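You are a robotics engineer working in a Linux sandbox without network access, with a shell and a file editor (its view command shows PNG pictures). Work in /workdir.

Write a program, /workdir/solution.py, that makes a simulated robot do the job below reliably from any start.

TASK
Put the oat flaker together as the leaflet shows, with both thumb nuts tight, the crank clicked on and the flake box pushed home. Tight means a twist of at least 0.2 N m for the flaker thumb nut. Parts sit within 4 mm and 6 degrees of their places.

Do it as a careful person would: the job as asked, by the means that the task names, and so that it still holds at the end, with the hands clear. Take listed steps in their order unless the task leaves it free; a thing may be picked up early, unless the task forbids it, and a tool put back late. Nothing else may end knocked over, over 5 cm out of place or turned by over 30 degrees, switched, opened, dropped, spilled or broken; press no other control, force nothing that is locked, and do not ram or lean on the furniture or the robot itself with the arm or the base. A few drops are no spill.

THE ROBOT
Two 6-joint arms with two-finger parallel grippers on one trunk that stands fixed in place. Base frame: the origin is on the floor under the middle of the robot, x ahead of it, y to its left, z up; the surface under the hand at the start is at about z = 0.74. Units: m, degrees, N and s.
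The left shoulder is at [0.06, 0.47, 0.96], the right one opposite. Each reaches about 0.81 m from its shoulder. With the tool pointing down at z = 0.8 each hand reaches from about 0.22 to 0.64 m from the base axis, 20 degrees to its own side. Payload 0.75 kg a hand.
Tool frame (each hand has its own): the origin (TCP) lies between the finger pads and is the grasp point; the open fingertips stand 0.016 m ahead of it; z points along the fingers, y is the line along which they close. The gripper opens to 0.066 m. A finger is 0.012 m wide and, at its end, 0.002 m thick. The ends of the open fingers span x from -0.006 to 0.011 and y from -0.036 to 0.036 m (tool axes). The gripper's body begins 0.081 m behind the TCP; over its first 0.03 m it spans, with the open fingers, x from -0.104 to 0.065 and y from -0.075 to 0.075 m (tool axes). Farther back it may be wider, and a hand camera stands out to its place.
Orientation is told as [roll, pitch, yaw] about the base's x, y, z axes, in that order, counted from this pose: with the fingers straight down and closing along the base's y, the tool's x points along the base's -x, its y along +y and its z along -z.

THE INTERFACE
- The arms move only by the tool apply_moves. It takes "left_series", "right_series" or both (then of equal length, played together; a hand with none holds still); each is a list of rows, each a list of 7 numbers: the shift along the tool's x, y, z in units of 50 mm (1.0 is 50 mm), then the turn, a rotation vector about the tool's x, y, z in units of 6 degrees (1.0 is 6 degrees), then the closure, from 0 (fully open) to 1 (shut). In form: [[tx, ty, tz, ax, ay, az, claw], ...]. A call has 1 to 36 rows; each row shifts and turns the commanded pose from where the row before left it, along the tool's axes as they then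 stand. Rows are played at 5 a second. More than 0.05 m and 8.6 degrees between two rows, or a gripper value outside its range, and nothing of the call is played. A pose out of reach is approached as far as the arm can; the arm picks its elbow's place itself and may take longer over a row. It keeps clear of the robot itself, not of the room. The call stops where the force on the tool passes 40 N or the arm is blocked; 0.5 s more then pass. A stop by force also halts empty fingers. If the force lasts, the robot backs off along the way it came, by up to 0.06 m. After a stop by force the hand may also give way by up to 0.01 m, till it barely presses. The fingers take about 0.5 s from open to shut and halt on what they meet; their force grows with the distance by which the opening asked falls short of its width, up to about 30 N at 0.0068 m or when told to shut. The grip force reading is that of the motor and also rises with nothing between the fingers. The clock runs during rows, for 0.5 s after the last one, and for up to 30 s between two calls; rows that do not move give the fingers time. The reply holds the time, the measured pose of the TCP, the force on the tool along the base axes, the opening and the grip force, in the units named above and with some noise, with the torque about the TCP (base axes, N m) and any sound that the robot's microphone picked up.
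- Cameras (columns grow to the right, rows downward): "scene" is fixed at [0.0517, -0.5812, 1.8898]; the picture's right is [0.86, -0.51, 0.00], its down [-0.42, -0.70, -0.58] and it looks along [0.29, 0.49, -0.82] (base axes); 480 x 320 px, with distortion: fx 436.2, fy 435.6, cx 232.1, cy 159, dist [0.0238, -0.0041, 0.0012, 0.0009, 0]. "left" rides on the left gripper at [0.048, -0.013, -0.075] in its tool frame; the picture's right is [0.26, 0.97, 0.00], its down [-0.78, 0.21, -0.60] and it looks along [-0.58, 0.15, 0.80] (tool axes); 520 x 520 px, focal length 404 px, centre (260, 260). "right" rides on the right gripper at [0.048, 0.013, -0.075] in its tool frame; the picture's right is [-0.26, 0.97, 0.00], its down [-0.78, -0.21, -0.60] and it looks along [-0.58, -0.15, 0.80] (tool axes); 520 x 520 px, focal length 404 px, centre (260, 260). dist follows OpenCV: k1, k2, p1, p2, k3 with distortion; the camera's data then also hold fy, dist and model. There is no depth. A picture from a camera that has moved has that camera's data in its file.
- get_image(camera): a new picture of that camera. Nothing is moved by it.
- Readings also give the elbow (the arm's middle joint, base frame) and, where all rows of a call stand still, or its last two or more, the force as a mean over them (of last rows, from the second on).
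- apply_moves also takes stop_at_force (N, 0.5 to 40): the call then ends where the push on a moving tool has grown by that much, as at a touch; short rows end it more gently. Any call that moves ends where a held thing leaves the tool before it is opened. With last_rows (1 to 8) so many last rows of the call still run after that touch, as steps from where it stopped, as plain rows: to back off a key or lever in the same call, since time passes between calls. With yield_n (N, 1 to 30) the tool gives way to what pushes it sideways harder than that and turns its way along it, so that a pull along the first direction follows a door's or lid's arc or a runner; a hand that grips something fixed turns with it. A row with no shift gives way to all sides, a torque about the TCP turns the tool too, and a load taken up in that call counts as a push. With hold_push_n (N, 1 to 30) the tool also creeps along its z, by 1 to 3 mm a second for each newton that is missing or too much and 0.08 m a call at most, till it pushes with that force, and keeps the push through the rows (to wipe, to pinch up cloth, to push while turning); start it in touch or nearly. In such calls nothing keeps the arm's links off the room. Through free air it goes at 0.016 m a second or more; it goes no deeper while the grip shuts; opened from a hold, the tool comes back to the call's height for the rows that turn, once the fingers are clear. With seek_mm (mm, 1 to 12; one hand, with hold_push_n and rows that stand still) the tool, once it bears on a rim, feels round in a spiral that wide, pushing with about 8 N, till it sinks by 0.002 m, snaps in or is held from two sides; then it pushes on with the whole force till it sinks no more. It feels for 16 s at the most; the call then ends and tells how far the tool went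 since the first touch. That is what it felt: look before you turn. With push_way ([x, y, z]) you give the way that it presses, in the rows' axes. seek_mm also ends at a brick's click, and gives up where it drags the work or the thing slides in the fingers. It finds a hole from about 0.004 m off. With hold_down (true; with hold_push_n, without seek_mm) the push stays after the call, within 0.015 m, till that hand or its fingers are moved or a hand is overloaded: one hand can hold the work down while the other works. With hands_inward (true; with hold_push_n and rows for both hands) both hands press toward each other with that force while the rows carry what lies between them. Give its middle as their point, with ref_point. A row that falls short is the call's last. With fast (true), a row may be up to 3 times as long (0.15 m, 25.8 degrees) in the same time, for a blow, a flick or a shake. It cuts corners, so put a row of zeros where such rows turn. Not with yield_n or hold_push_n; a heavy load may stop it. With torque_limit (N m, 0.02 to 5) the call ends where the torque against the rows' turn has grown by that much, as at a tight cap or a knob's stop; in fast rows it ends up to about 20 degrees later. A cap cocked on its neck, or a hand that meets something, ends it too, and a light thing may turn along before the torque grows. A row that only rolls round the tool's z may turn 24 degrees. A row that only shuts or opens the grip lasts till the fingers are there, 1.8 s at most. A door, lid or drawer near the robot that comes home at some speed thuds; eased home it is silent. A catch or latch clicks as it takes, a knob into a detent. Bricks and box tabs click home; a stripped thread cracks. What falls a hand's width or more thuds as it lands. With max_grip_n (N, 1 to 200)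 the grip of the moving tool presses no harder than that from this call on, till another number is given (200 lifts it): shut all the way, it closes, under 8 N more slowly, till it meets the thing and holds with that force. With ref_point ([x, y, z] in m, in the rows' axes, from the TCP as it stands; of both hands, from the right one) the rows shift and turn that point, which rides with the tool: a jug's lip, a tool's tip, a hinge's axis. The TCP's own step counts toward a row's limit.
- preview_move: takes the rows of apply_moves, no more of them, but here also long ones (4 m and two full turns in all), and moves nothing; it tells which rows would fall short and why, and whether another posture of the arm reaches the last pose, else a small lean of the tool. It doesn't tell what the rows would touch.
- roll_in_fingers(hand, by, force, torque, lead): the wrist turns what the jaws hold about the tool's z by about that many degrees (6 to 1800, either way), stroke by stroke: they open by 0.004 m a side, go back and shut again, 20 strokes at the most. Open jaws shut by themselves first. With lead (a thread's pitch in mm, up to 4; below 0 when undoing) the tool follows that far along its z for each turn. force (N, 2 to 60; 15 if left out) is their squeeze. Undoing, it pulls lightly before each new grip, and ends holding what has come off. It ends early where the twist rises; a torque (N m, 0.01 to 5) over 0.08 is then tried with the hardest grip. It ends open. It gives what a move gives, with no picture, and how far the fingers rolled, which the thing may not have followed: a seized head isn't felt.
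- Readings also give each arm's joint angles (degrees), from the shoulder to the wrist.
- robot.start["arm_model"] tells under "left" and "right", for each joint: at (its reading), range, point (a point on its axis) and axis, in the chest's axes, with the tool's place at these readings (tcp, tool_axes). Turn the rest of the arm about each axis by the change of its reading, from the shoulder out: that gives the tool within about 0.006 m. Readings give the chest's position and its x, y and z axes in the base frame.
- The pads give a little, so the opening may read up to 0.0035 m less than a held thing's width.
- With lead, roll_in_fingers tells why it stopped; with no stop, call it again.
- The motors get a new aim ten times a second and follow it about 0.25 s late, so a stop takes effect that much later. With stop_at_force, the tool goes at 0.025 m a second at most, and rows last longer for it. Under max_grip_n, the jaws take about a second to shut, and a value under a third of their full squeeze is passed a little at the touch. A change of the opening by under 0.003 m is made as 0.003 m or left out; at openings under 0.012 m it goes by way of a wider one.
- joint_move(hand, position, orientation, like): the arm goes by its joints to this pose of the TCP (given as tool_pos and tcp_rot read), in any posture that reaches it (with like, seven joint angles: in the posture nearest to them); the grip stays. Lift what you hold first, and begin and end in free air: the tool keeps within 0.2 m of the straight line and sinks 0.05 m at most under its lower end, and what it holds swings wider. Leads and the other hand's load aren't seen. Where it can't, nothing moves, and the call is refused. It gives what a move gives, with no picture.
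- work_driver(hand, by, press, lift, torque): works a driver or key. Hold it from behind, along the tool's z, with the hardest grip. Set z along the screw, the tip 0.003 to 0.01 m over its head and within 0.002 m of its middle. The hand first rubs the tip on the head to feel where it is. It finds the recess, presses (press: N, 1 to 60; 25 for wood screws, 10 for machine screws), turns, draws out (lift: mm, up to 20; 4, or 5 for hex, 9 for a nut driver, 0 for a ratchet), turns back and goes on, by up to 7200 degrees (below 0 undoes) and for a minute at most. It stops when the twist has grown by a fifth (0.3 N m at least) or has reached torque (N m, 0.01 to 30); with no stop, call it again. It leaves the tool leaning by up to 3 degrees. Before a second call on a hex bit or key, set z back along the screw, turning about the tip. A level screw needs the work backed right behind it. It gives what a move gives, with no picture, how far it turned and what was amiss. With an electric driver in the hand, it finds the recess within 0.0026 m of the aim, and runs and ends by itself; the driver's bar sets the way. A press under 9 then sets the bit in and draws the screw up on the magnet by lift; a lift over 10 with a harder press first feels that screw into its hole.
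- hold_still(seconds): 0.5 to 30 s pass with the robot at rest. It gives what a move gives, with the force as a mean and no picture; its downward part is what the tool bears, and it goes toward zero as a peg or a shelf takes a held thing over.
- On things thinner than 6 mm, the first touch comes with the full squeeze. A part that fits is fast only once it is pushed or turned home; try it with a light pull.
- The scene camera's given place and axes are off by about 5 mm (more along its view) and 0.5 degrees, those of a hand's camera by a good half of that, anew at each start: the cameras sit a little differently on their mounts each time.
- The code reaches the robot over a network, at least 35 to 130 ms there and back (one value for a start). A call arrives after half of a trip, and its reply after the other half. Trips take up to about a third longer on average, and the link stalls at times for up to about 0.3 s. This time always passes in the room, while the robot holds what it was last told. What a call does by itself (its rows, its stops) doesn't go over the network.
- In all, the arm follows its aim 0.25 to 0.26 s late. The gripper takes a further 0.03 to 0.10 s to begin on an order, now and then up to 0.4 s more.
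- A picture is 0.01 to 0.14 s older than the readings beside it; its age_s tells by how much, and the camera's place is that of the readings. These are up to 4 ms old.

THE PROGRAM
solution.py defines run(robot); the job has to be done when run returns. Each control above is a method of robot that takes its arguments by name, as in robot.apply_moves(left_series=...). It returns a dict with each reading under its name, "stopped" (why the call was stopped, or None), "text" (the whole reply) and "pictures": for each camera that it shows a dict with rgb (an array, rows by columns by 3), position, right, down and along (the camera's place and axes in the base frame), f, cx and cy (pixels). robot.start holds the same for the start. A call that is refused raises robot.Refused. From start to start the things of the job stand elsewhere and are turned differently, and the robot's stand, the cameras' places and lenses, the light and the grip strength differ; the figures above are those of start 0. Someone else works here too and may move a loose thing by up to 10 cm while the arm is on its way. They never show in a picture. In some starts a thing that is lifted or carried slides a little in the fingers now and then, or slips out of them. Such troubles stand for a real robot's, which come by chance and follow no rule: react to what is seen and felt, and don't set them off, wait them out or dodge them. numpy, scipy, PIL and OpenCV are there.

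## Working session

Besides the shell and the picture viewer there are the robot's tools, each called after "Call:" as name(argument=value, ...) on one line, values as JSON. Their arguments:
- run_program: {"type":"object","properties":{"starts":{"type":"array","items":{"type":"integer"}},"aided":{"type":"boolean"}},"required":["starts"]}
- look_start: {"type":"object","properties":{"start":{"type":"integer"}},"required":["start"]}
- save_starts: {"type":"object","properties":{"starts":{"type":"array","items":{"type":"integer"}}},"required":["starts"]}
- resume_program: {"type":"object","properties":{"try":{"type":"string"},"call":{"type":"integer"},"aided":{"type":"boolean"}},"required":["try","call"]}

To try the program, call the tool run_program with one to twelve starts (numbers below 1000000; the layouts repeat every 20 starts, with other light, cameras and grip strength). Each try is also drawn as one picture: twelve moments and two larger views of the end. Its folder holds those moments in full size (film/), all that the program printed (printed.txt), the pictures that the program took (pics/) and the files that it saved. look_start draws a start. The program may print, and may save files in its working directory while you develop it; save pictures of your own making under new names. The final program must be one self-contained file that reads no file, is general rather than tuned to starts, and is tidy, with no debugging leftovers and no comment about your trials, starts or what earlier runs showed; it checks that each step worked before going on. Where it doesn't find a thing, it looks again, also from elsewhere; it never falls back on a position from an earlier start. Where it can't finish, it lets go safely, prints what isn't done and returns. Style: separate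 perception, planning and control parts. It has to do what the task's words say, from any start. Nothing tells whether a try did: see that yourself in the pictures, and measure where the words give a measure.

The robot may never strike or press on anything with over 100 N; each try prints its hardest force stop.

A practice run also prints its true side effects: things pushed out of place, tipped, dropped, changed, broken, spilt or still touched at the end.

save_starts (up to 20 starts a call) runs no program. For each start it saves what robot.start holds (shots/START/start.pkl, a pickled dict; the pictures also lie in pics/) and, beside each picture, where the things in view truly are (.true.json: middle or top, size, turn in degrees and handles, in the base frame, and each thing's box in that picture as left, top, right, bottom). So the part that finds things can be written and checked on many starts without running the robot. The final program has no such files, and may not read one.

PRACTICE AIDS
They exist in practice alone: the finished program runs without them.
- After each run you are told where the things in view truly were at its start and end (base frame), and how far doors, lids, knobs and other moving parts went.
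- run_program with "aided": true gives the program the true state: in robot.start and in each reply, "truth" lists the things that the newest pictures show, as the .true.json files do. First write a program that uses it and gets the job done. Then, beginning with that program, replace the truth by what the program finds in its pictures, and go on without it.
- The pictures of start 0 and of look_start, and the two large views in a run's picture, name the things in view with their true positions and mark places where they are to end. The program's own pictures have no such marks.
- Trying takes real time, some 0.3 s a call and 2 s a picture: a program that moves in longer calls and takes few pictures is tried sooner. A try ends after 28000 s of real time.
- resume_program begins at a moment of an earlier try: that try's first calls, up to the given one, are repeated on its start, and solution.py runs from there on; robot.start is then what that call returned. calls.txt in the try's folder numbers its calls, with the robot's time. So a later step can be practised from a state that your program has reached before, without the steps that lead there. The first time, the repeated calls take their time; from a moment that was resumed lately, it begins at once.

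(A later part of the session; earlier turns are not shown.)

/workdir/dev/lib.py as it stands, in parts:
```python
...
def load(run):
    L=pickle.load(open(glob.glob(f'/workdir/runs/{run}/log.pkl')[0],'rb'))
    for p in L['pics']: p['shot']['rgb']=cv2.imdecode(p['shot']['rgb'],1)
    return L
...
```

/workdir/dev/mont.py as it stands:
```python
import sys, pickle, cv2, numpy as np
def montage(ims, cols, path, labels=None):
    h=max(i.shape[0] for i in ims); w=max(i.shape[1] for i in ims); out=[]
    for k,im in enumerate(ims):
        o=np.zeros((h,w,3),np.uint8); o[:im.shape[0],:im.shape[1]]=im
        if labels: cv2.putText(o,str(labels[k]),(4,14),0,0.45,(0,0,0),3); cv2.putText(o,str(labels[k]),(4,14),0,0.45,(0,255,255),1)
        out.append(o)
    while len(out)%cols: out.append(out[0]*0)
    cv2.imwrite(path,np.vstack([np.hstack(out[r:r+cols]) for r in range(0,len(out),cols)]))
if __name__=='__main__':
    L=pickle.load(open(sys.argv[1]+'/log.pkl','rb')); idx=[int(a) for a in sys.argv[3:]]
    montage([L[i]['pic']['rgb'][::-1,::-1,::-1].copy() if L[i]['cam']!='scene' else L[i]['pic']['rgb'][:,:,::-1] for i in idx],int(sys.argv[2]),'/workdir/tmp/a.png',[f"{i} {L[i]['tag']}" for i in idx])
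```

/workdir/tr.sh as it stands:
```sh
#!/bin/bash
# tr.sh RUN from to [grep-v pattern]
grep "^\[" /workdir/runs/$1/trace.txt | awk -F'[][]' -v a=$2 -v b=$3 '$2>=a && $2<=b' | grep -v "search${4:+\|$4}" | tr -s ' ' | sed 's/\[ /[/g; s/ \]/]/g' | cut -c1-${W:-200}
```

Call:
run_program(starts=[42,43,48,50,51,52,53,55,56,57,58,59])

```text
start 42: the program ran to its end; ended at 1385 s after 764 calls; force stops 0; side effects: none; picture: runs/037_start42/film.png
truly, at the start (base frame, m): short-axle roller middle [0.593, -0.2, 0.759], turned -138.0 degrees; long-axle roller middle [0.528, -0.215, 0.759], turned 157.0 degrees; bearing block middle [0.39, 0.267, 0.758], turned -91.0 degrees; bearing block middle [0.391, 0.332, 0.758], turned -91.0 degrees; flaker cover middle [0.485, 0.287, 0.755], turned -91.0 degrees; hopper middle [0.59, 0.274, 0.78], turned -1.0 degrees; flake box middle [0.5, 0.385, 0.77], turned -91.0 degrees; flaker thumb nut middle [0.427, -0.29, 0.757], turned -90.0 degrees; flaker thumb nut middle [0.372, -0.289, 0.757], turned -90.0 degrees; crank middle [0.42, -0.217, 0.755], turned 180.0 degrees; flaker parts tray middle [0.491, 0.325, 0.745], turned -91.0 degrees; oat flaker frame middle [0.525, 0.08, 0.817], turned -90.0 degrees; flaker fittings tray middle [0.483, -0.23, 0.745], turned -90.0 degrees
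truly, at the end (base frame, m): long-axle roller middle [0.406, 0.008, 0.832], turned -5.0 degrees; bearing block middle [0.426, 0.057, 0.851], turned 85.0 degrees; bearing block middle [0.418, -0.016, 0.851], turned 84.0 degrees; flaker cover middle [0.421, 0.019, 0.876], turned 85.0 degrees; hopper middle [0.422, 0.019, 0.909], turned 85.0 degrees; flake box middle [0.405, 0.021, 0.78], turned -94.0 degrees; flaker thumb nut middle [0.458, -0.02, 0.886], turned 69.0 degrees; flaker thumb nut middle [0.387, 0.06, 0.886], turned -145.0 degrees; crank middle [0.398, -0.072, 0.805], turned 5.0 degrees; brown gift box lid flap middle [0.465, -0.539, 0.741], turned to 0.0 degrees (shut 90.0, open 0.0); flaker parts tray middle [0.491, 0.325, 0.745], turned -91.0 degrees; brown gift box left lid wing middle [0.365, -0.632, 0.741], turned to 0.0 degrees (shut 90.0, open 0.0); flaker fittings tray middle [0.482, -0.23, 0.745], turned -90.0 degrees; brown gift box lid middle [0.465, -0.635, 0.741], turned to 0.0 degrees (shut 90.0, open 0.0); brown gift box right lid wing middle [0.566, -0.632, 0.741], turned to 0.0 degrees (shut 90.0, open 0.0); brown gift box left back ear middle [0.355, -0.736, 0.741], turned to 0.0 degrees (shut 90.0, open 0.0)
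truly, parts that move: brown gift box lid flap turns from 90 (shut) to 0 (open) degrees: 0 at the start, 0 to 0 on the way, 0 at the end; brown gift box left lid wing turns from 90 (shut) to 0 (open) degrees: 0 at the start, 0 to 0 on the way, 0 at the end; brown gift box lid turns from 90 (shut) to 0 (open) degrees: 0 at the start, 0 to 0 on the way, 0 at the end; brown gift box right lid wing turns from 90 (shut) to 0 (open) degrees: 0 at the start, 0 to 0 on the way, 0 at the end; brown gift box left back ear turns from 90 (shut) to 0 (open) degrees: 0 at the start, 0 to 0 on the way, 0 at the end
[758] The oat flaker is put together.
real 1670s cpu 76s pics 161

start 43: the program ran to its end; ended at 1448 s after 816 calls; force stops 0; side effects: none; picture: runs/037_start43/film.png
truly, at the start (base frame, m): short-axle roller middle [0.572, -0.281, 0.759], turned -133.0 degrees; long-axle roller middle [0.508, -0.301, 0.759], turned 162.0 degrees; bearing block middle [0.391, 0.224, 0.758], turned -75.0 degrees; bearing block middle [0.374, 0.287, 0.758], turned -75.0 degrees; flaker cover middle [0.477, 0.27, 0.755], turned -75.0 degrees; hopper middle [0.581, 0.285, 0.78], turned 15.0 degrees; flake box middle [0.464, 0.368, 0.77], turned -75.0 degrees; flaker thumb nut middle [0.415, -0.384, 0.757], turned -85.0 degrees; flaker thumb nut middle [0.36, -0.389, 0.757], turned -85.0 degrees; crank middle [0.401, -0.312, 0.755], turned -175.0 degrees; oat flaker frame middle [0.525, -0.02, 0.817], turned -90.0 degrees; flaker fittings tray middle [0.465, -0.32, 0.745], turned -85.0 degrees; flaker parts tray middle [0.472, 0.308, 0.745], turned -75.0 degrees
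truly, at the end (base frame, m): short-axle roller middle [0.449, 0.029, 0.832], turned 0.0 degrees; long-axle roller middle [0.418, 0.015, 0.832], turned 0.0 degrees; bearing block middle [0.433, 0.068, 0.851], turned -90.0 degrees; bearing block middle [0.433, -0.007, 0.851], turned 90.0 degrees; flaker cover middle [0.434, 0.03, 0.876], turned 90.0 degrees; hopper middle [0.435, 0.029, 0.909], turned 90.0 degrees; flake box middle [0.417, 0.031, 0.78], turned -90.0 degrees; flaker thumb nut middle [0.472, -0.007, 0.886], turned -43.0 degrees; flaker thumb nut middle [0.395, 0.068, 0.886], turned 35.0 degrees; crank middle [0.419, -0.065, 0.805], turned 0.0 degrees; flaker fittings tray middle [0.464, -0.32, 0.745], turned -85.0 degrees; flaker parts tray middle [0.472, 0.308, 0.745], turned -75.0 degrees; brown gift box lid flap middle [0.465, -0.639, 0.741], turned to 0.0 degrees (shut 90.0, open 0.0); brown gift box left lid wing middle [0.365, -0.732, 0.741], turned to 0.0 degrees (shut 90.0, open 0.0)
truly, parts that move: brown gift box lid flap turns from 90 (shut) to 0 (open) degrees: 0 at the start, 0 to 0 on the way, 0 at the end; brown gift box left lid wing turns from 90 (shut) to 0 (open) degrees: 0 at the start, 0 to 0 on the way, 0 at the end; brown gift box lid turns from 90 (shut) to 0 (open) degrees: 0 at the start, 0 to 0 on the way, 0 at the end; brown gift box right lid wing turns from 90 (shut) to 0 (open) degrees: 0 at the start, 0 to 0 on the way, 0 at the end
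[810] The oat flaker is put together.
real 1825s cpu 76s pics 164

start 48: the program ran to its end; ended at 1908 s after 952 calls; force stops 0; side effects: none; picture: runs/037_start48/film.png
truly, at the start (base frame, m): short-axle roller middle [0.597, -0.289, 0.759], turned -132.0 degrees; long-axle roller middle [0.534, -0.311, 0.759], turned 163.0 degrees; bearing block middle [0.371, 0.224, 0.758], turned -84.0 degrees; bearing block middle [0.364, 0.288, 0.758], turned -84.0 degrees; flaker cover middle [0.463, 0.256, 0.755], turned -84.0 degrees; hopper middle [0.569, 0.256, 0.78], turned 6.0 degrees; flake box middle [0.465, 0.355, 0.77], turned -84.0 degrees; flaker thumb nut middle [0.442, -0.395, 0.757], turned -84.0 degrees; flaker thumb nut middle [0.387, -0.4, 0.757], turned -84.0 degrees; crank middle [0.427, -0.323, 0.755], turned -174.0 degrees; oat flaker frame middle [0.525, -0.02, 0.817], turned -90.0 degrees; flaker fittings tray middle [0.491, -0.33, 0.745], turned -84.0 degrees; flaker parts tray middle [0.464, 0.295, 0.745], turned -84.0 degrees
truly, at the end (base frame, m): bearing block middle [0.371, 0.224, 0.758], turned -84.0 degrees; bearing block middle [0.364, 0.288, 0.758], turned -84.0 degrees; flaker cover middle [0.463, 0.256, 0.755], turned -84.0 degrees; hopper middle [0.569, 0.256, 0.78], turned 6.0 degrees; flake box middle [0.465, 0.355, 0.77], turned -84.0 degrees; flaker thumb nut middle [0.441, -0.395, 0.757], turned -84.0 degrees; flaker thumb nut middle [0.386, -0.401, 0.757], turned -84.0 degrees; crank middle [0.426, -0.324, 0.755], turned -174.0 degrees; flaker fittings tray middle [0.491, -0.33, 0.745], turned -85.0 degrees; flaker parts tray middle [0.464, 0.295, 0.745], turned -84.0 degrees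; brown gift box lid flap middle [0.465, -0.639, 0.741], turned to 0.0 degrees (shut 90.0, open 0.0); brown gift box left lid wing middle [0.365, -0.732, 0.741], turned to 0.0 degrees (shut 90.0, open 0.0); brown gift box lid middle [0.465, -0.735, 0.741], turned to 0.0 degrees (shut 90.0, open 0.0)
truly, parts that move: brown gift box lid flap turns from 90 (shut) to 0 (open) degrees: 0 at the start, 0 to 0 on the way, 0 at the end; brown gift box left lid wing turns from 90 (shut) to 0 (open) degrees: 0 at the start, 0 to 0 on the way, 0 at the end; brown gift box lid turns from 90 (shut) to 0 (open) degrees: 0 at the start, 0 to 0 on the way, 0 at the end; brown gift box right lid wing turns from 90 (shut) to 0 (open) degrees: 0 at the start, 0 to 0 on the way, 0 at the end; brown gift box back wall turns from 90 (shut) to 0 (open) degrees: -0 at the start, -0 to -0 on the way, -0 at the end; brown gift box left back ear turns from 90 (shut) to 0 (open) degrees: 0 at the start, 0 to 0 on the way, 0 at the end
[154] Mishap: a part slipped out of the right hand.
[283] Mishap: the long roller was not found.
[394] Mishap: the long roller was not found.
[513] Mishap: the long roller was not found.
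[625] Mishap: the long roller was not found.
[730] Mishap: the long roller was not found.
[832] Mishap: the long roller was not found.
[949] Mishap: the long roller was not found.
[949] Gave up, as the long roller was not found. Not fitted: long roller, bearing block, bearing block, cover, thumb nut, thumb nut, hopper, crank, flake box.
real 1742s cpu 356s pics 365

start 50: the program ran to its end; ended at 1526 s after 870 calls; force stops 0; side effects: none; picture: runs/037_start50/film.png
truly, at the start (base frame, m): short-axle roller middle [0.634, -0.194, 0.759], turned -150.0 degrees; long-axle roller middle [0.567, -0.194, 0.759], turned 144.0 degrees; bearing block middle [0.425, 0.367, 0.758], turned -83.0 degrees; bearing block middle [0.417, 0.431, 0.758], turned -83.0 degrees; flaker cover middle [0.517, 0.401, 0.755], turned -83.0 degrees; hopper middle [0.622, 0.403, 0.78], turned 7.0 degrees; flake box middle [0.517, 0.5, 0.77], turned -83.0 degrees; flaker thumb nut middle [0.453, -0.244, 0.757], turned -103.0 degrees; flaker thumb nut middle [0.399, -0.232, 0.757], turned -103.0 degrees; crank middle [0.462, -0.171, 0.755], turned 167.0 degrees; flaker parts tray middle [0.517, 0.439, 0.745], turned -83.0 degrees; oat flaker frame middle [0.575, 0.13, 0.817], turned -90.0 degrees; flaker fittings tray middle [0.52, -0.198, 0.745], turned -103.0 degrees
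truly, at the end (base frame, m): short-axle roller middle [0.447, 0.037, 0.832], turned 91.0 degrees; long-axle roller middle [0.415, 0.027, 0.832], turned -1.0 degrees; bearing block middle [0.432, 0.077, 0.851], turned -91.0 degrees; bearing block middle [0.431, 0.002, 0.851], turned -91.0 degrees; flaker cover middle [0.431, 0.039, 0.876], turned -91.0 degrees; hopper middle [0.431, 0.038, 0.909], turned 88.0 degrees; flake box middle [0.414, 0.039, 0.78], turned -91.0 degrees; flaker thumb nut middle [0.47, 0.002, 0.886], turned -88.0 degrees; flaker thumb nut middle [0.393, 0.077, 0.886], turned -154.0 degrees; crank middle [0.414, -0.053, 0.805], turned 0.0 degrees; brown gift box left lid wing middle [0.415, -0.582, 0.741], turned to 0.0 degrees (shut 90.0, open 0.0); flaker parts tray middle [0.517, 0.439, 0.745], turned -83.0 degrees; brown gift box lid flap middle [0.515, -0.489, 0.741], turned to 0.0 degrees (shut 90.0, open 0.0); brown gift box lid middle [0.515, -0.585, 0.741], turned to 0.0 degrees (shut 90.0, open 0.0); brown gift box left back ear middle [0.405, -0.686, 0.741], turned to 0.0 degrees (shut 90.0, open 0.0); flaker fittings tray middle [0.519, -0.198, 0.745], turned -103.0 degrees
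truly, parts that move: brown gift box lid flap turns from 90 (shut) to 0 (open) degrees: 0 at the start, 0 to 0 on the way, 0 at the end; brown gift box left lid wing turns from 90 (shut) to 0 (open) degrees: 0 at the start, 0 to 0 on the way, 0 at the end; brown gift box lid turns from 90 (shut) to 0 (open) degrees: 0 at the start, 0 to 0 on the way, 0 at the end; brown gift box back wall turns from 90 (shut) to 0 (open) degrees: -0 at the start, -0 to -0 on the way, -0 at the end; brown gift box left back ear turns from 90 (shut) to 0 (open) degrees: 0 at the start, 0 to 0 on the way, 0 at the end; brown gift box right lid wing turns from 90 (shut) to 0 (open) degrees: 0 at the start, 0 to 0 on the way, 0 at the end
[702] Mishap: a part slipped out of the right hand.
[864] The oat flaker is put together.
real 1926s cpu 79s pics 171

start 51: the program ran to its end; ended at 1507 s after 842 calls; force stops 0; side effects: none; picture: runs/037_start51/film.png
truly, at the start (base frame, m): short-axle roller middle [0.645, -0.26, 0.759], turned -137.0 degrees; long-axle roller middle [0.58, -0.276, 0.759], turned 158.0 degrees; bearing block middle [0.423, 0.186, 0.758], turned -89.0 degrees; bearing block middle [0.422, 0.251, 0.758], turned -89.0 degrees; flaker cover middle [0.518, 0.21, 0.755], turned -89.0 degrees; hopper middle [0.623, 0.201, 0.78], turned 1.0 degrees; flake box middle [0.529, 0.309, 0.77], turned -89.0 degrees; flaker thumb nut middle [0.481, -0.353, 0.757], turned -89.0 degrees; flaker thumb nut middle [0.426, -0.353, 0.757], turned -89.0 degrees; crank middle [0.473, -0.28, 0.755], turned -179.0 degrees; flaker parts tray middle [0.522, 0.249, 0.745], turned -89.0 degrees; oat flaker frame middle [0.575, -0.02, 0.817], turned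 -90.0 degrees; flaker fittings tray middle [0.535, -0.292, 0.745], turned -89.0 degrees
truly, at the end (base frame, m): short-axle roller middle [0.452, 0.027, 0.832], turned 100.0 degrees; long-axle roller middle [0.422, 0.01, 0.832], turned 5.0 degrees; bearing block middle [0.433, 0.063, 0.851], turned 95.0 degrees; bearing block middle [0.439, -0.011, 0.851], turned 95.0 degrees; flaker cover middle [0.436, 0.026, 0.876], turned -85.0 degrees; hopper middle [0.435, 0.027, 0.909], turned 95.0 degrees; flake box middle [0.419, 0.025, 0.78], turned -85.0 degrees; flaker thumb nut middle [0.394, 0.059, 0.886], turned -105.0 degrees; flaker thumb nut middle [0.478, -0.008, 0.886], turned -25.0 degrees; crank middle [0.429, -0.07, 0.805], turned 6.0 degrees; flaker fittings tray middle [0.535, -0.291, 0.745], turned -89.0 degrees; flaker parts tray middle [0.522, 0.249, 0.745], turned -89.0 degrees; brown gift box lid flap middle [0.515, -0.639, 0.741], turned to 0.0 degrees (shut 90.0, open 0.0); brown gift box left lid wing middle [0.415, -0.732, 0.741], turned to 0.0 degrees (shut 90.0, open 0.0)
truly, parts that move: brown gift box lid flap turns from 90 (shut) to 0 (open) degrees: 0 at the start, 0 to 0 on the way, 0 at the end; brown gift box lid turns from 90 (shut) to 0 (open) degrees: 0 at the start, 0 to 0 on the way, 0 at the end; brown gift box left lid wing turns from 90 (shut) to 0 (open) degrees: 0 at the start, 0 to 0 on the way, 0 at the end; brown gift box right lid wing turns from 90 (shut) to 0 (open) degrees: 0 at the start, 0 to 0 on the way, 0 at the end
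[836] The oat flaker is put together.
real 1839s cpu 80s pics 172

start 52: the program ran to its end; ended at 1456 s after 812 calls; force stops 0; side effects: none; picture: runs/037_start52/film.png
truly, at the start (base frame, m): short-axle roller middle [0.566, -0.195, 0.759], turned -142.0 degrees; long-axle roller middle [0.5, -0.204, 0.759], turned 152.0 degrees; bearing block middle [0.364, 0.261, 0.758], turned -83.0 degrees; bearing block middle [0.356, 0.326, 0.758], turned -83.0 degrees; flaker cover middle [0.455, 0.295, 0.755], turned -83.0 degrees; hopper middle [0.561, 0.296, 0.78], turned 7.0 degrees; flake box middle [0.456, 0.394, 0.77], turned -83.0 degrees; flaker thumb nut middle [0.394, -0.27, 0.757], turned -95.0 degrees; flaker thumb nut middle [0.339, -0.266, 0.757], turned -95.0 degrees; crank middle [0.393, -0.197, 0.755], turned 175.0 degrees; flaker fittings tray middle [0.454, -0.215, 0.745], turned -95.0 degrees; oat flaker frame middle [0.525, 0.08, 0.817], turned -90.0 degrees; flaker parts tray middle [0.455, 0.333, 0.745], turned -83.0 degrees
truly, at the end (base frame, m): short-axle roller middle [0.452, 0.04, 0.832], turned -1.0 degrees; long-axle roller middle [0.421, 0.028, 0.832], turned 0.0 degrees; bearing block middle [0.436, 0.079, 0.851], turned -90.0 degrees; bearing block middle [0.436, 0.004, 0.851], turned 89.0 degrees; flaker cover middle [0.436, 0.041, 0.876], turned 90.0 degrees; hopper middle [0.436, 0.041, 0.909], turned 90.0 degrees; flake box middle [0.42, 0.042, 0.78], turned -90.0 degrees; flaker thumb nut middle [0.476, 0.004, 0.886], turned -54.0 degrees; flaker thumb nut middle [0.398, 0.078, 0.886], turned -128.0 degrees; crank middle [0.422, -0.052, 0.805], turned 0.0 degrees; flaker parts tray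 middle [0.455, 0.333, 0.745], turned -83.0 degrees; brown gift box lid flap middle [0.465, -0.539, 0.741], turned to 0.0 degrees (shut 90.0, open 0.0); brown gift box left lid wing middle [0.365, -0.632, 0.741], turned to 0.0 degrees (shut 90.0, open 0.0); flaker fittings tray middle [0.452, -0.216, 0.745], turned -95.0 degrees; brown gift box lid middle [0.465, -0.635, 0.741], turned to 0.0 degrees (shut 90.0, open 0.0); brown gift box right lid wing middle [0.565, -0.632, 0.741], turned to 0.0 degrees (shut 90.0, open 0.0)
truly, parts that move: brown gift box lid flap turns from 90 (shut) to 0 (open) degrees: 0 at the start, 0 to 0 on the way, 0 at the end; brown gift box left lid wing turns from 90 (shut) to 0 (open) degrees: 0 at the start, 0 to 0 on the way, 0 at the end; brown gift box lid turns from 90 (shut) to 0 (open) degrees: 0 at the start, 0 to 0 on the way, 0 at the end; brown gift box right lid wing turns from 90 (shut) to 0 (open) degrees: 0 at the start, 0 to 0 on the way, 0 at the end; brown gift box left back ear turns from 90 (shut) to 0 (open) degrees: 0 at the start, 0 to 0 on the way, 0 at the end
[805] The oat flaker is put together.
real 1769s cpu 78s pics 164

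start 53: the program ran to its end; ended at 1449 s after 835 calls; force stops 0; side effects: none; picture: runs/037_start53/film.png
truly, at the start (base frame, m): short-axle roller middle [0.589, -0.293, 0.759], turned -128.0 degrees; long-axle roller middle [0.527, -0.318, 0.759], turned 166.0 degrees; bearing block middle [0.368, 0.235, 0.758], turned -87.0 degrees; bearing block middle [0.365, 0.3, 0.758], turned -87.0 degrees; flaker cover middle [0.462, 0.261, 0.755], turned -87.0 degrees; hopper middle [0.568, 0.254, 0.78], turned 3.0 degrees; flake box middle [0.471, 0.36, 0.77], turned -87.0 degrees; flaker thumb nut middle [0.44, -0.408, 0.757], turned -81.0 degrees; flaker thumb nut middle [0.385, -0.417, 0.757], turned -81.0 degrees; crank middle [0.421, -0.337, 0.755], turned -171.0 degrees; oat flaker frame middle [0.525, -0.02, 0.817], turned -90.0 degrees; flaker parts tray middle [0.465, 0.3, 0.745], turned -87.0 degrees; flaker fittings tray middle [0.485, -0.34, 0.745], turned -81.0 degrees
truly, at the end (base frame, m): short-axle roller middle [0.446, 0.03, 0.832], turned -2.0 degrees; long-axle roller middle [0.415, 0.019, 0.832], turned -2.0 degrees; bearing block middle [0.432, 0.069, 0.851], turned 88.0 degrees; bearing block middle [0.43, -0.006, 0.851], turned 88.0 degrees; flaker cover middle [0.431, 0.031, 0.876], turned 88.0 degrees; hopper middle [0.43, 0.031, 0.909], turned 88.0 degrees; flake box middle [0.414, 0.031, 0.78], turned -92.0 degrees; flaker thumb nut middle [0.468, -0.007, 0.886], turned 5.0 degrees; flaker thumb nut middle [0.393, 0.07, 0.886], turned 92.0 degrees; crank middle [0.411, -0.061, 0.805], turned 178.0 degrees; flaker fittings tray middle [0.482, -0.341, 0.745], turned -81.0 degrees; flaker parts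 tray middle [0.466, 0.3, 0.745], turned -87.0 degrees; brown gift box lid flap middle [0.465, -0.639, 0.741], turned to 0.0 degrees (shut 90.0, open 0.0); brown gift box left lid wing middle [0.365, -0.732, 0.741], turned to 0.0 degrees (shut 90.0, open 0.0)
truly, parts that move: brown gift box lid flap turns from 90 (shut) to 0 (open) degrees: 0 at the start, 0 to 0 on the way, 0 at the end; brown gift box lid turns from 90 (shut) to 0 (open) degrees: 0 at the start, 0 to 0 on the way, 0 at the end; brown gift box left lid wing turns from 90 (shut) to 0 (open) degrees: 0 at the start, 0 to 0 on the way, 0 at the end; brown gift box right lid wing turns from 90 (shut) to 0 (open) degrees: 0 at the start, 0 to 0 on the way, 0 at the end
[230] Mishap: the bearing block is no longer where it was.
[829] The oat flaker is put together.
real 1735s cpu 85s pics 170

start 55: the program ran to its end; ended at 1362 s after 778 calls; force stops 0; side effects: none; picture: runs/037_start55/film.png
truly, at the start (base frame, m): short-axle roller middle [0.551, -0.14, 0.759], turned -147.0 degrees; long-axle roller middle [0.484, -0.144, 0.759], turned 147.0 degrees; bearing block middle [0.339, 0.341, 0.758], turned -90.0 degrees; bearing block middle [0.338, 0.406, 0.758], turned -90.0 degrees; flaker cover middle [0.433, 0.363, 0.755], turned -90.0 degrees; hopper middle [0.538, 0.352, 0.78], turned 0.0 degrees; flake box middle [0.446, 0.461, 0.77], turned -90.0 degrees; flaker thumb nut middle [0.373, -0.2, 0.757], turned -100.0 degrees; flaker thumb nut middle [0.319, -0.191, 0.757], turned -100.0 degrees; crank middle [0.378, -0.127, 0.755], turned 170.0 degrees; oat flaker frame middle [0.475, 0.13, 0.817], turned -90.0 degrees; flaker fittings tray middle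 [0.437, -0.151, 0.745], turned -100.0 degrees; flaker parts tray middle [0.438, 0.401, 0.745], turned -90.0 degrees; flaker leaflet middle [0.731, 0.148, 0.873], turned -86.0 degrees
truly, at the end (base frame, m): short-axle roller middle [0.447, 0.057, 0.832], turned 0.0 degrees; long-axle roller middle [0.416, 0.044, 0.832], turned 0.0 degrees; bearing block middle [0.432, 0.021, 0.851], turned 90.0 degrees; bearing block middle [0.432, 0.096, 0.851], turned 90.0 degrees; flaker cover middle [0.432, 0.058, 0.876], turned -90.0 degrees; hopper middle [0.432, 0.058, 0.909], turned 90.0 degrees; flake box middle [0.414, 0.058, 0.78], turned -90.0 degrees; flaker thumb nut middle [0.47, 0.022, 0.886], turned 125.0 degrees; flaker thumb nut middle [0.392, 0.096, 0.886], turned -132.0 degrees; crank middle [0.417, -0.036, 0.805], turned 1.0 degrees; flaker parts tray middle [0.438, 0.401, 0.745], turned -90.0 degrees; brown gift box lid flap middle [0.415, -0.489, 0.741], turned to 0.0 degrees (shut 90.0, open 0.0); brown gift box left lid wing middle [0.315, -0.582, 0.741], turned to 0.0 degrees (shut 90.0, open 0.0); brown gift box lid middle [0.415, -0.585, 0.741], turned to 0.0 degrees (shut 90.0, open 0.0); brown gift box right lid wing middle [0.515, -0.582, 0.741], turned to 0.0 degrees (shut 90.0, open 0.0); brown gift box left back ear middle [0.305, -0.686, 0.741], turned to 0.0 degrees (shut 90.0, open 0.0)
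truly, parts that move: brown gift box lid flap turns from 90 (shut) to 0 (open) degrees: 0 at the start, 0 to 0 on the way, 0 at the end; brown gift box lid turns from 90 (shut) to 0 (open) degrees: 0 at the start, 0 to 0 on the way, 0 at the end; brown gift box right lid wing turns from 90 (shut) to 0 (open) degrees: 0 at the start, 0 to 0 on the way, 0 at the end; brown gift box left lid wing turns from 90 (shut) to 0 (open) degrees: 0 at the start, 0 to 0 on the way, 0 at the end; brown gift box back wall turns from 90 (shut) to 0 (open) degrees: -0 at the start, -0 to -0 on the way, -0 at the end; brown gift box right back ear turns from 90 (shut) to 0 (open) degrees: 0 at the start, 0 to 0 on the way, 0 at the end; brown gift box left back ear turns from 90 (shut) to 0 (open) degrees: 0 at the start, 0 to 0 on the way, 0 at the end
[771] The oat flaker is put together.
real 1655s cpu 78s pics 166

start 56: the program ran to its end; ended at 1355 s after 766 calls; force stops 0; side effects: none; picture: runs/037_start56/film.png
truly, at the start (base frame, m): short-axle roller middle [0.546, -0.345, 0.759], turned -157.0 degrees; long-axle roller middle [0.48, -0.338, 0.759], turned 138.0 degrees; bearing block middle [0.339, 0.121, 0.758], turned -85.0 degrees; bearing block middle [0.333, 0.186, 0.758], turned -85.0 degrees; flaker cover middle [0.432, 0.152, 0.755], turned -85.0 degrees; hopper middle [0.537, 0.15, 0.78], turned 5.0 degrees; flake box middle [0.435, 0.251, 0.77], turned -85.0 degrees; flaker thumb nut middle [0.361, -0.376, 0.757], turned -109.0 degrees; flaker thumb nut middle [0.309, -0.358, 0.757], turned -109.0 degrees; crank middle [0.378, -0.304, 0.755], turned 161.0 degrees; flaker parts tray middle [0.433, 0.19, 0.745], turned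 -85.0 degrees; oat flaker frame middle [0.475, -0.07, 0.817], turned -90.0 degrees; flaker fittings tray middle [0.432, -0.337, 0.745], turned -109.0 degrees
truly, at the end (base frame, m): short-axle roller middle [0.446, -0.017, 0.832], turned 93.0 degrees; long-axle roller middle [0.415, -0.029, 0.832], turned 0.0 degrees; bearing block middle [0.431, 0.022, 0.851], turned 90.0 degrees; bearing block middle [0.431, -0.053, 0.851], turned -90.0 degrees; flaker cover middle [0.43, -0.016, 0.876], turned -90.0 degrees; hopper middle [0.43, -0.016, 0.909], turned 91.0 degrees; flake box middle [0.413, -0.017, 0.78], turned -90.0 degrees; flaker thumb nut middle [0.469, -0.053, 0.886], turned 92.0 degrees; flaker thumb nut middle [0.391, 0.021, 0.886], turned -173.0 degrees; crank middle [0.415, -0.109, 0.805], turned 4.0 degrees; flaker fittings tray middle [0.432, -0.337, 0.745], turned -109.0 degrees; flaker parts tray middle [0.433, 0.19, 0.745], turned -85.0 degrees; brown gift box lid flap middle [0.415, -0.689, 0.741], turned to 0.0 degrees (shut 90.0, open 0.0)
truly, parts that move: brown gift box lid flap turns from 90 (shut) to 0 (open) degrees: 0 at the start, 0 to 0 on the way, 0 at the end; brown gift box left lid wing turns from 90 (shut) to 0 (open) degrees: 0 at the start, 0 to 0 on the way, 0 at the end
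[760] The oat flaker is put together.
real 1661s cpu 81s pics 164

start 57: the program ran to its end; ended at 1456 s after 821 calls; force stops 0; side effects: none; picture: runs/037_start57/film.png
truly, at the start (base frame, m): short-axle roller middle [0.633, -0.237, 0.759], turned -141.0 degrees; long-axle roller middle [0.567, -0.248, 0.759], turned 154.0 degrees; bearing block middle [0.455, 0.394, 0.758], turned -100.0 degrees; bearing block middle [0.466, 0.458, 0.758], turned -100.0 degrees; flaker cover middle [0.552, 0.399, 0.755], turned -100.0 degrees; hopper middle [0.653, 0.369, 0.78], turned -10.0 degrees; flake box middle [0.582, 0.493, 0.77], turned -100.0 degrees; flaker thumb nut middle [0.463, -0.318, 0.757], turned -93.0 degrees; flaker thumb nut middle [0.408, -0.314, 0.757], turned -93.0 degrees; crank middle [0.46, -0.244, 0.755], turned 177.0 degrees; flaker fittings tray middle [0.522, -0.261, 0.745], turned -93.0 degrees; oat flaker frame middle [0.575, 0.08, 0.817], turned -90.0 degrees; flaker parts tray middle [0.564, 0.436, 0.745], turned -100.0 degrees
truly, at the end (base frame, m): short-axle roller middle [0.431, 0.025, 0.832], turned 100.0 degrees; long-axle roller middle [0.401, 0.007, 0.832], turned 3.0 degrees; bearing block middle [0.417, -0.013, 0.851], turned -87.0 degrees; bearing block middle [0.414, 0.061, 0.851], turned -87.0 degrees; flaker cover middle [0.415, 0.023, 0.876], turned -87.0 degrees; hopper middle [0.416, 0.022, 0.909], turned -87.0 degrees; flake box middle [0.399, 0.022, 0.78], turned -87.0 degrees; flaker thumb nut middle [0.457, -0.012, 0.886], turned 29.0 degrees; flaker thumb nut middle [0.375, 0.058, 0.886], turned -173.0 degrees; crank middle [0.405, -0.073, 0.805], turned 4.0 degrees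; brown gift box lid flap middle [0.515, -0.539, 0.741], turned to 0.0 degrees (shut 90.0, open 0.0); brown gift box left lid wing middle [0.415, -0.632, 0.741], turned to 0.0 degrees (shut 90.0, open 0.0); flaker parts tray middle [0.564, 0.436, 0.745], turned -100.0 degrees; flaker fittings tray middle [0.525, -0.261, 0.745], turned -94.0 degrees; brown gift box lid middle [0.515, -0.635, 0.741], turned to 0.0 degrees (shut 90.0, open 0.0); brown gift box left back ear middle [0.405, -0.736, 0.741], turned to 0.0 degrees (shut 90.0, open 0.0)
truly, parts that move: brown gift box lid flap turns from 90 (shut) to 0 (open) degrees: 0 at the start, 0 to 0 on the way, 0 at the end; brown gift box lid turns from 90 (shut) to 0 (open) degrees: 0 at the start, 0 to 0 on the way, 0 at the end; brown gift box left lid wing turns from 90 (shut) to 0 (open) degrees: 0 at the start, 0 to 0 on the way, 0 at the end; brown gift box right lid wing turns from 90 (shut) to 0 (open) degrees: 0 at the start, 0 to 0 on the way, 0 at the end; brown gift box left back ear turns from 90 (shut) to 0 (open) degrees: 0 at the start, 0 to 0 on the way, 0 at the end
[815] The oat flaker is put together.
real 1798s cpu 75s pics 162

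start 58: the program ran to its end; ended at 1530 s after 884 calls; force stops 0; side effects: none; picture: runs/037_start58/film.png
truly, at the start (base frame, m): short-axle roller middle [0.57, -0.302, 0.759], turned -142.0 degrees; long-axle roller middle [0.504, -0.311, 0.759], turned 153.0 degrees; bearing block middle [0.411, 0.258, 0.758], turned -82.0 degrees; bearing block middle [0.402, 0.322, 0.758], turned -82.0 degrees; flaker cover middle [0.502, 0.293, 0.755], turned -82.0 degrees; hopper middle [0.608, 0.295, 0.78], turned 8.0 degrees; flake box middle [0.501, 0.392, 0.77], turned -82.0 degrees; flaker thumb nut middle [0.399, -0.378, 0.757], turned -95.0 degrees; flaker thumb nut middle [0.344, -0.373, 0.757], turned -95.0 degrees; crank middle [0.397, -0.304, 0.755], turned 175.0 degrees; oat flaker frame middle [0.525, -0.02, 0.817], turned -90.0 degrees; flaker parts tray middle [0.502, 0.331, 0.745], turned -82.0 degrees; flaker fittings tray middle [0.458, -0.322, 0.745], turned -95.0 degrees
truly, at the end (base frame, m): short-axle roller middle [0.448, 0.033, 0.832], turned 0.0 degrees; long-axle roller middle [0.417, 0.021, 0.832], turned 0.0 degrees; bearing block middle [0.433, -0.002, 0.851], turned -90.0 degrees; bearing block middle [0.433, 0.072, 0.851], turned -90.0 degrees; flaker cover middle [0.433, 0.035, 0.876], turned 90.0 degrees; hopper middle [0.432, 0.036, 0.909], turned 90.0 degrees; flake box middle [0.416, 0.035, 0.78], turned -90.0 degrees; flaker thumb nut middle [0.393, 0.071, 0.886], turned -36.0 degrees; flaker thumb nut middle [0.472, -0.002, 0.886], turned -53.0 degrees; crank middle [0.418, -0.059, 0.805], turned 1.0 degrees; flaker fittings tray middle [0.457, -0.322, 0.745], turned -95.0 degrees; flaker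 parts tray middle [0.502, 0.331, 0.745], turned -82.0 degrees; brown gift box lid flap middle [0.465, -0.639, 0.741], turned to 0.0 degrees (shut 90.0, open 0.0); brown gift box left lid wing middle [0.365, -0.732, 0.741], turned to 0.0 degrees (shut 90.0, open 0.0)
truly, parts that move: brown gift box lid flap turns from 90 (shut) to 0 (open) degrees: 0 at the start, 0 to 0 on the way, 0 at the end; brown gift box lid turns from 90 (shut) to 0 (open) degrees: 0 at the start, 0 to 0 on the way, 0 at the end; brown gift box left lid wing turns from 90 (shut) to 0 (open) degrees: 0 at the start, 0 to 0 on the way, 0 at the end; brown gift box right lid wing turns from 90 (shut) to 0 (open) degrees: 0 at the start, 0 to 0 on the way, 0 at the end; brown gift box left back ear turns from 90 (shut) to 0 (open) degrees: 0 at the start, 0 to 0 on the way, 0 at the end; brown gift box back wall turns from 90 (shut) to 0 (open) degrees: -0 at the start, -0 to -0 on the way, -0 at the end
[787] Mishap: the left arm was held up on its way.
[878] The oat flaker is put together.
real 1857s cpu 95s pics 185

start 59: the program ran to its end; ended at 1391 s after 793 calls; force stops 0; side effects: none; picture: runs/037_start59/film.png
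truly, at the start (base frame, m): short-axle roller middle [0.557, -0.299, 0.759], turned -138.0 degrees; long-axle roller middle [0.491, -0.314, 0.759], turned 157.0 degrees; bearing block middle [0.347, 0.225, 0.758], turned -94.0 degrees; bearing block middle [0.352, 0.29, 0.758], turned -94.0 degrees; flaker cover middle [0.443, 0.24, 0.755], turned -94.0 degrees; hopper middle [0.547, 0.22, 0.78], turned -4.0 degrees; flake box middle [0.464, 0.337, 0.77], turned -94.0 degrees; flaker thumb nut middle [0.391, -0.388, 0.757], turned -91.0 degrees; flaker thumb nut middle [0.336, -0.387, 0.757], turned -91.0 degrees; crank middle [0.384, -0.315, 0.755], turned 179.0 degrees; oat flaker frame middle [0.525, -0.02, 0.817], turned -90.0 degrees; flaker fittings tray middle [0.446, -0.328, 0.745], turned -91.0 degrees; flaker parts tray middle [0.451, 0.278, 0.745], turned -94.0 degrees
truly, at the end (base frame, m): short-axle roller middle [0.454, 0.03, 0.832], turned 0.0 degrees; long-axle roller middle [0.423, 0.015, 0.832], turned 0.0 degrees; bearing block middle [0.439, -0.008, 0.851], turned -90.0 degrees; bearing block middle [0.439, 0.067, 0.851], turned 90.0 degrees; flaker cover middle [0.44, 0.028, 0.876], turned 90.0 degrees; hopper middle [0.439, 0.028, 0.909], turned 90.0 degrees; flake box middle [0.422, 0.029, 0.78], turned -90.0 degrees; flaker thumb nut middle [0.478, -0.008, 0.886], turned -118.0 degrees; flaker thumb nut middle [0.4, 0.066, 0.886], turned 41.0 degrees; crank middle [0.423, -0.065, 0.805], turned 2.0 degrees; flaker fittings tray middle [0.446, -0.328, 0.745], turned -91.0 degrees; flaker parts tray middle [0.451, 0.278, 0.745], turned -94.0 degrees; brown gift box lid flap middle [0.465, -0.639, 0.741], turned to 0.0 degrees (shut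 90.0, open 0.0); brown gift box left lid wing middle [0.365, -0.732, 0.741], turned to 0.0 degrees (shut 90.0, open 0.0)
truly, parts that move: brown gift box lid flap turns from 90 (shut) to 0 (open) degrees: 0 at the start, 0 to 0 on the way, 0 at the end; brown gift box left lid wing turns from 90 (shut) to 0 (open) degrees: 0 at the start, 0 to 0 on the way, 0 at the end; brown gift box lid turns from 90 (shut) to 0 (open) degrees: 0 at the start, 0 to 0 on the way, 0 at the end; brown gift box right lid wing turns from 90 (shut) to 0 (open) degrees: 0 at the start, 0 to 0 on the way, 0 at the end
[787] The oat flaker is put together.
real 1680s cpu 76s pics 163
```

```bash
cd /workdir; W=170 ./tr.sh 037_start48 135 175 "cam\|search [tc]" | head -40; cd dev; grep -E "^\[1[4-9][0-9]\] +pic" ../runs/037_start48/trace.txt | awk '{print $1,$2}' | uniq | tr '\n' ' '
```

```text
[137] at grip [-0.4 -0.62 -1.17 0.02 0.08 0.26]
[140] pic40 track long roller q0.75 s151 at [534.8 -302.9 806.2] 4.9 [-0. -0.1 -0.3 -1.4 -0. -0.2]
[140] held [-0.25 0.01 -1.5 -0. 1.4 0.38] gap 0.0292
[140] CHECKPOINT holding
[146] pic41 track long roller q0.72 s121 at [443.2 40. 890.9] -0.1 [6.7 0.7 -5.8 1.4 -0. 2.4]
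[146] held [-0.82 0.05 7.36 0.01 -1.3 -0.09] gap 0.0292
[146] pic41 track flaker q0.47 s101 at [451.5 37.8 740.5] -1.4 [-1. -1.3 -0.1 -0.6 0.2 -0.2]
[147] pic42 track flaker q0.55 s217 at [455.6 42.5 741.9] -0.4 [3.1 3.4 1.3 0. -0.1 0.7]
[147] pic42 track long roller q0.68 s32 at [447. 44. 891.1] 1.0 [0.9 0.8 -1.1 -0.2 -0. 0.1]
[147] gauged [7.1 0.6 58.3 1.7 0.5 2.7] [0. -0.7 -1.4]
[149] pic43 track long roller q0.71 s118 at [436.4 39.1 881.5] -1.1 [-0.3 0.3 0.2 -1.2 0.1 -1.9]
[149] held [-1.07 0.08 6.93 -0.13 0.99 0.22] gap 0.0292
[149] pic43 track flaker q0.45 s133 at [450.7 37.4 740.8] -1.1 [-0.9 -0.7 -0.3 -0.3 0.6 0.2]
[150] pic44 track flaker q0.56 s212 at [455.7 42.5 742.] -0.4 [4. 4.4 0.9 0.5 -0.2 0.9]
[150] pic44 track long roller q0.44 s11 at [440.2 42.5 882.2] -0.7 [0.3 0.3 -0.1 0. -0. -0.]
[150] gauged [-0.2 -0.3 49. -1.2 0.7 -2.] [-1.4 -1.7 -2.9]
[153] lined up [-0.3 -0.2 49.5 0.1 0.2 -0.5] [0.4 -0.7 -4.6]
[154] >> apply_moves stopped in row 5 (right hand): the held thing left the tool; the commanded pose is now the measured one
[154] Mishap: a part slipped out of the right hand.
[166] pic45 track flaker q0.50 s303 at [452.8 38.9 740.4] -1.1 [0.3 -0.2 -0.2 -0.1 -0.3 0.]
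[168] pic46 track flaker q0.54 s346 at [452.1 40.6 741.1] -1.1 [-0.2 1.5 0.5 0.1 -0.2 -0.]
[168] pic46 track long roller q0.21 s22 at [439.4 38.7 879.3] -2.2 [3.3 -1.9 1.8 0.3 1.1 -1.1]
[168] pic46 track long roller q0.19 s10 at [436.6 44.8 834.1] -3.1 [0.3 4.1 1.5 -1.8 0.1 -2.]
[168] pic46 track long roller q0.19 s10 at [436.6 44.8 834.1] -3.1 [0.3 4.1 1.5 -1.8 0.1 -2.]
[170] pic47 track flaker q0.58 s315 at [452.2 39.2 740.2] -1.1 [-0.1 0.2 -0.4 -0.2 -0.2 0.]
[170] pic47 track long roller q0.24 s12 at [437.6 46.3 831.9] -0.9 [1.4 6.4 0.3 1.9 -0.1 0.2]
[170] pic47 track long roller q0.24 s12 at [437.6 46.3 831.9] -0.9 [1.4 6.4 0.3 1.9 -0.1 0.2]
[170] pic47 track long roller q0.26 s23 at [425.7 39.6 864.3] -3.6 [-10.4 -0.4 -12.3 -0.2 -3.1 -2.5]
[172] pic48 track long roller q0.09 s4 at [435.1 30.4 756.8] 4.3 [-1.5 4.8 -2. 1.5 0.1 -1.7]
[172] pic48 track thumb nut q0.00 s0 at [441.7 -399. 743.9] 6.3 [0. 0. 0. 0. 0. 0.]
[172] pic48 track thumb nut q0.00 s0 at [386.9 -403.9 744.] 5.9 [0. 0. 0. 0. 0. 0.]
[172] pic48 track crank q0.00 s0 at [451.8 -288.1 754.7] 5.1 [0. 0. 0. 0. 0. 0.]
[172] loose []
[174] pic49 track long roller q0.12 s2 at [435.2 27.9 759.1] 6.0 [-1.4 2.2 0.4 -0.4 -0. 0.]
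[174] pic49 track thumb nut q0.00 s0 at [441.7 -399. 743.9] 6.3 [0. 0. 0. 0. 0. 0.]
[174] pic49 track thumb nut q0.00 s0 at [386.9 -403.9 744.] 5.9 [0. 0. 0. 0. 0. 0.]
[174] pic49 track crank q0.00 s0 at [451.8 -288.1 754.7] 5.1 [0. 0. 0. 0. 0. 0.]
[174] loose []
[140] pic40 [146] pic41 [147] pic42 [149] pic43 [150] pic44 [166] pic45 [168] pic46 [170] pic47 [172] pic48 [174] pic49 [176] pic50 [178] pic51 [180] pic52 [183] pic53 [186] pic54 [189] pic55 [191] pic56 [193] pic57 [196] pic58 [198] pic59 
```

View /workdir/runs/037_start48/film.png

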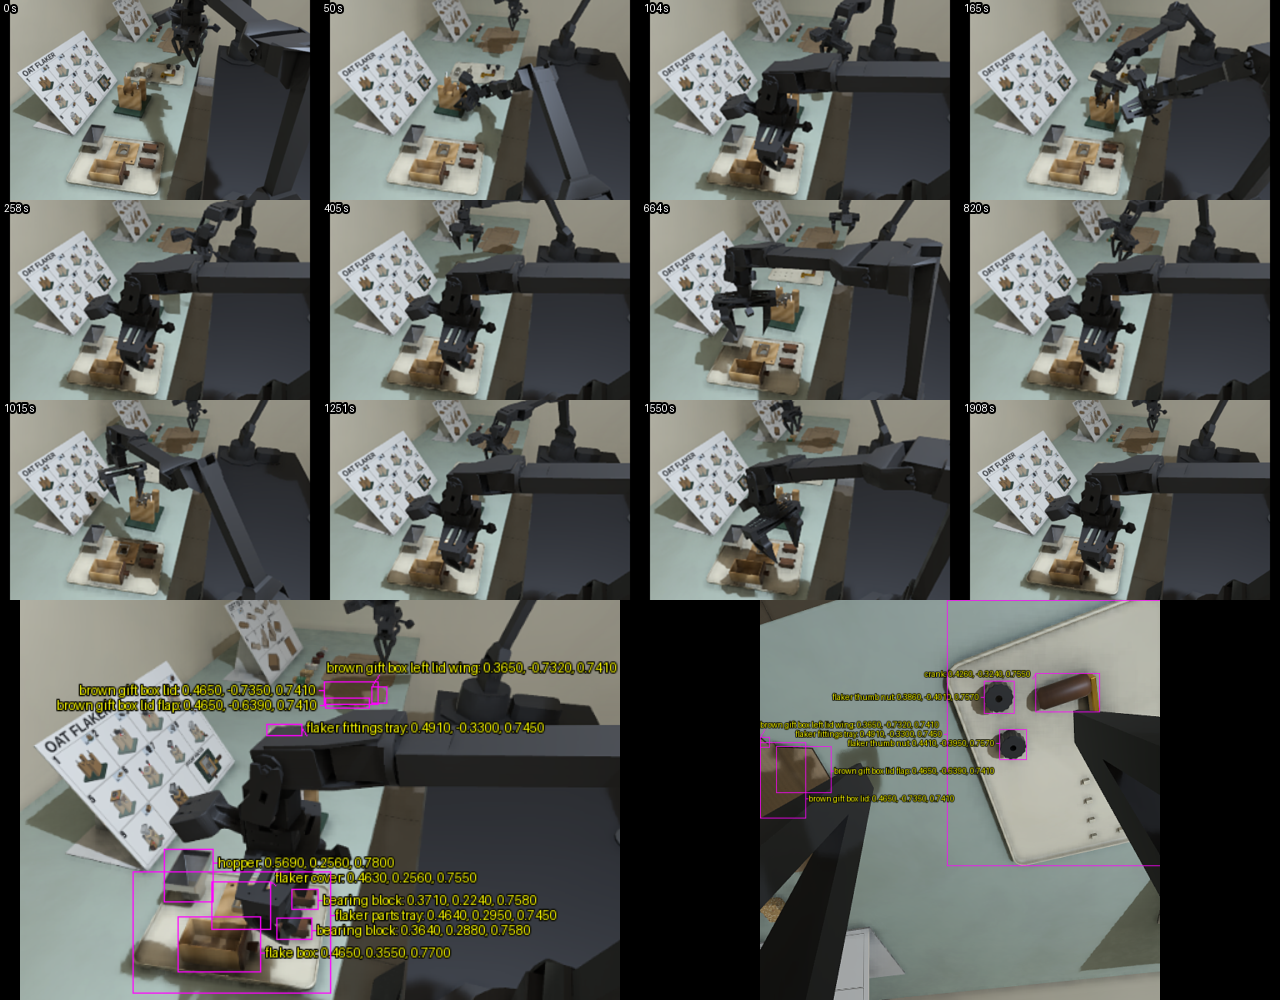

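```bash
cd /workdir/dev && cat > raw.py <<'EOF'
from lib import *
L=load(sys.argv[1]); idx=sys.argv[2:]
montage([(255*(L['pics'][int(i)]['shot']['rgb'][::-1,::-1,::-1]/255.)**.75).astype('uint8') for i in idx],min(len(idx),3),'/workdir/tmp/a.jpg',idx)
EOF
python raw.py 037_start48 40 43 44 45 46 47
```

```text
(no output)
```

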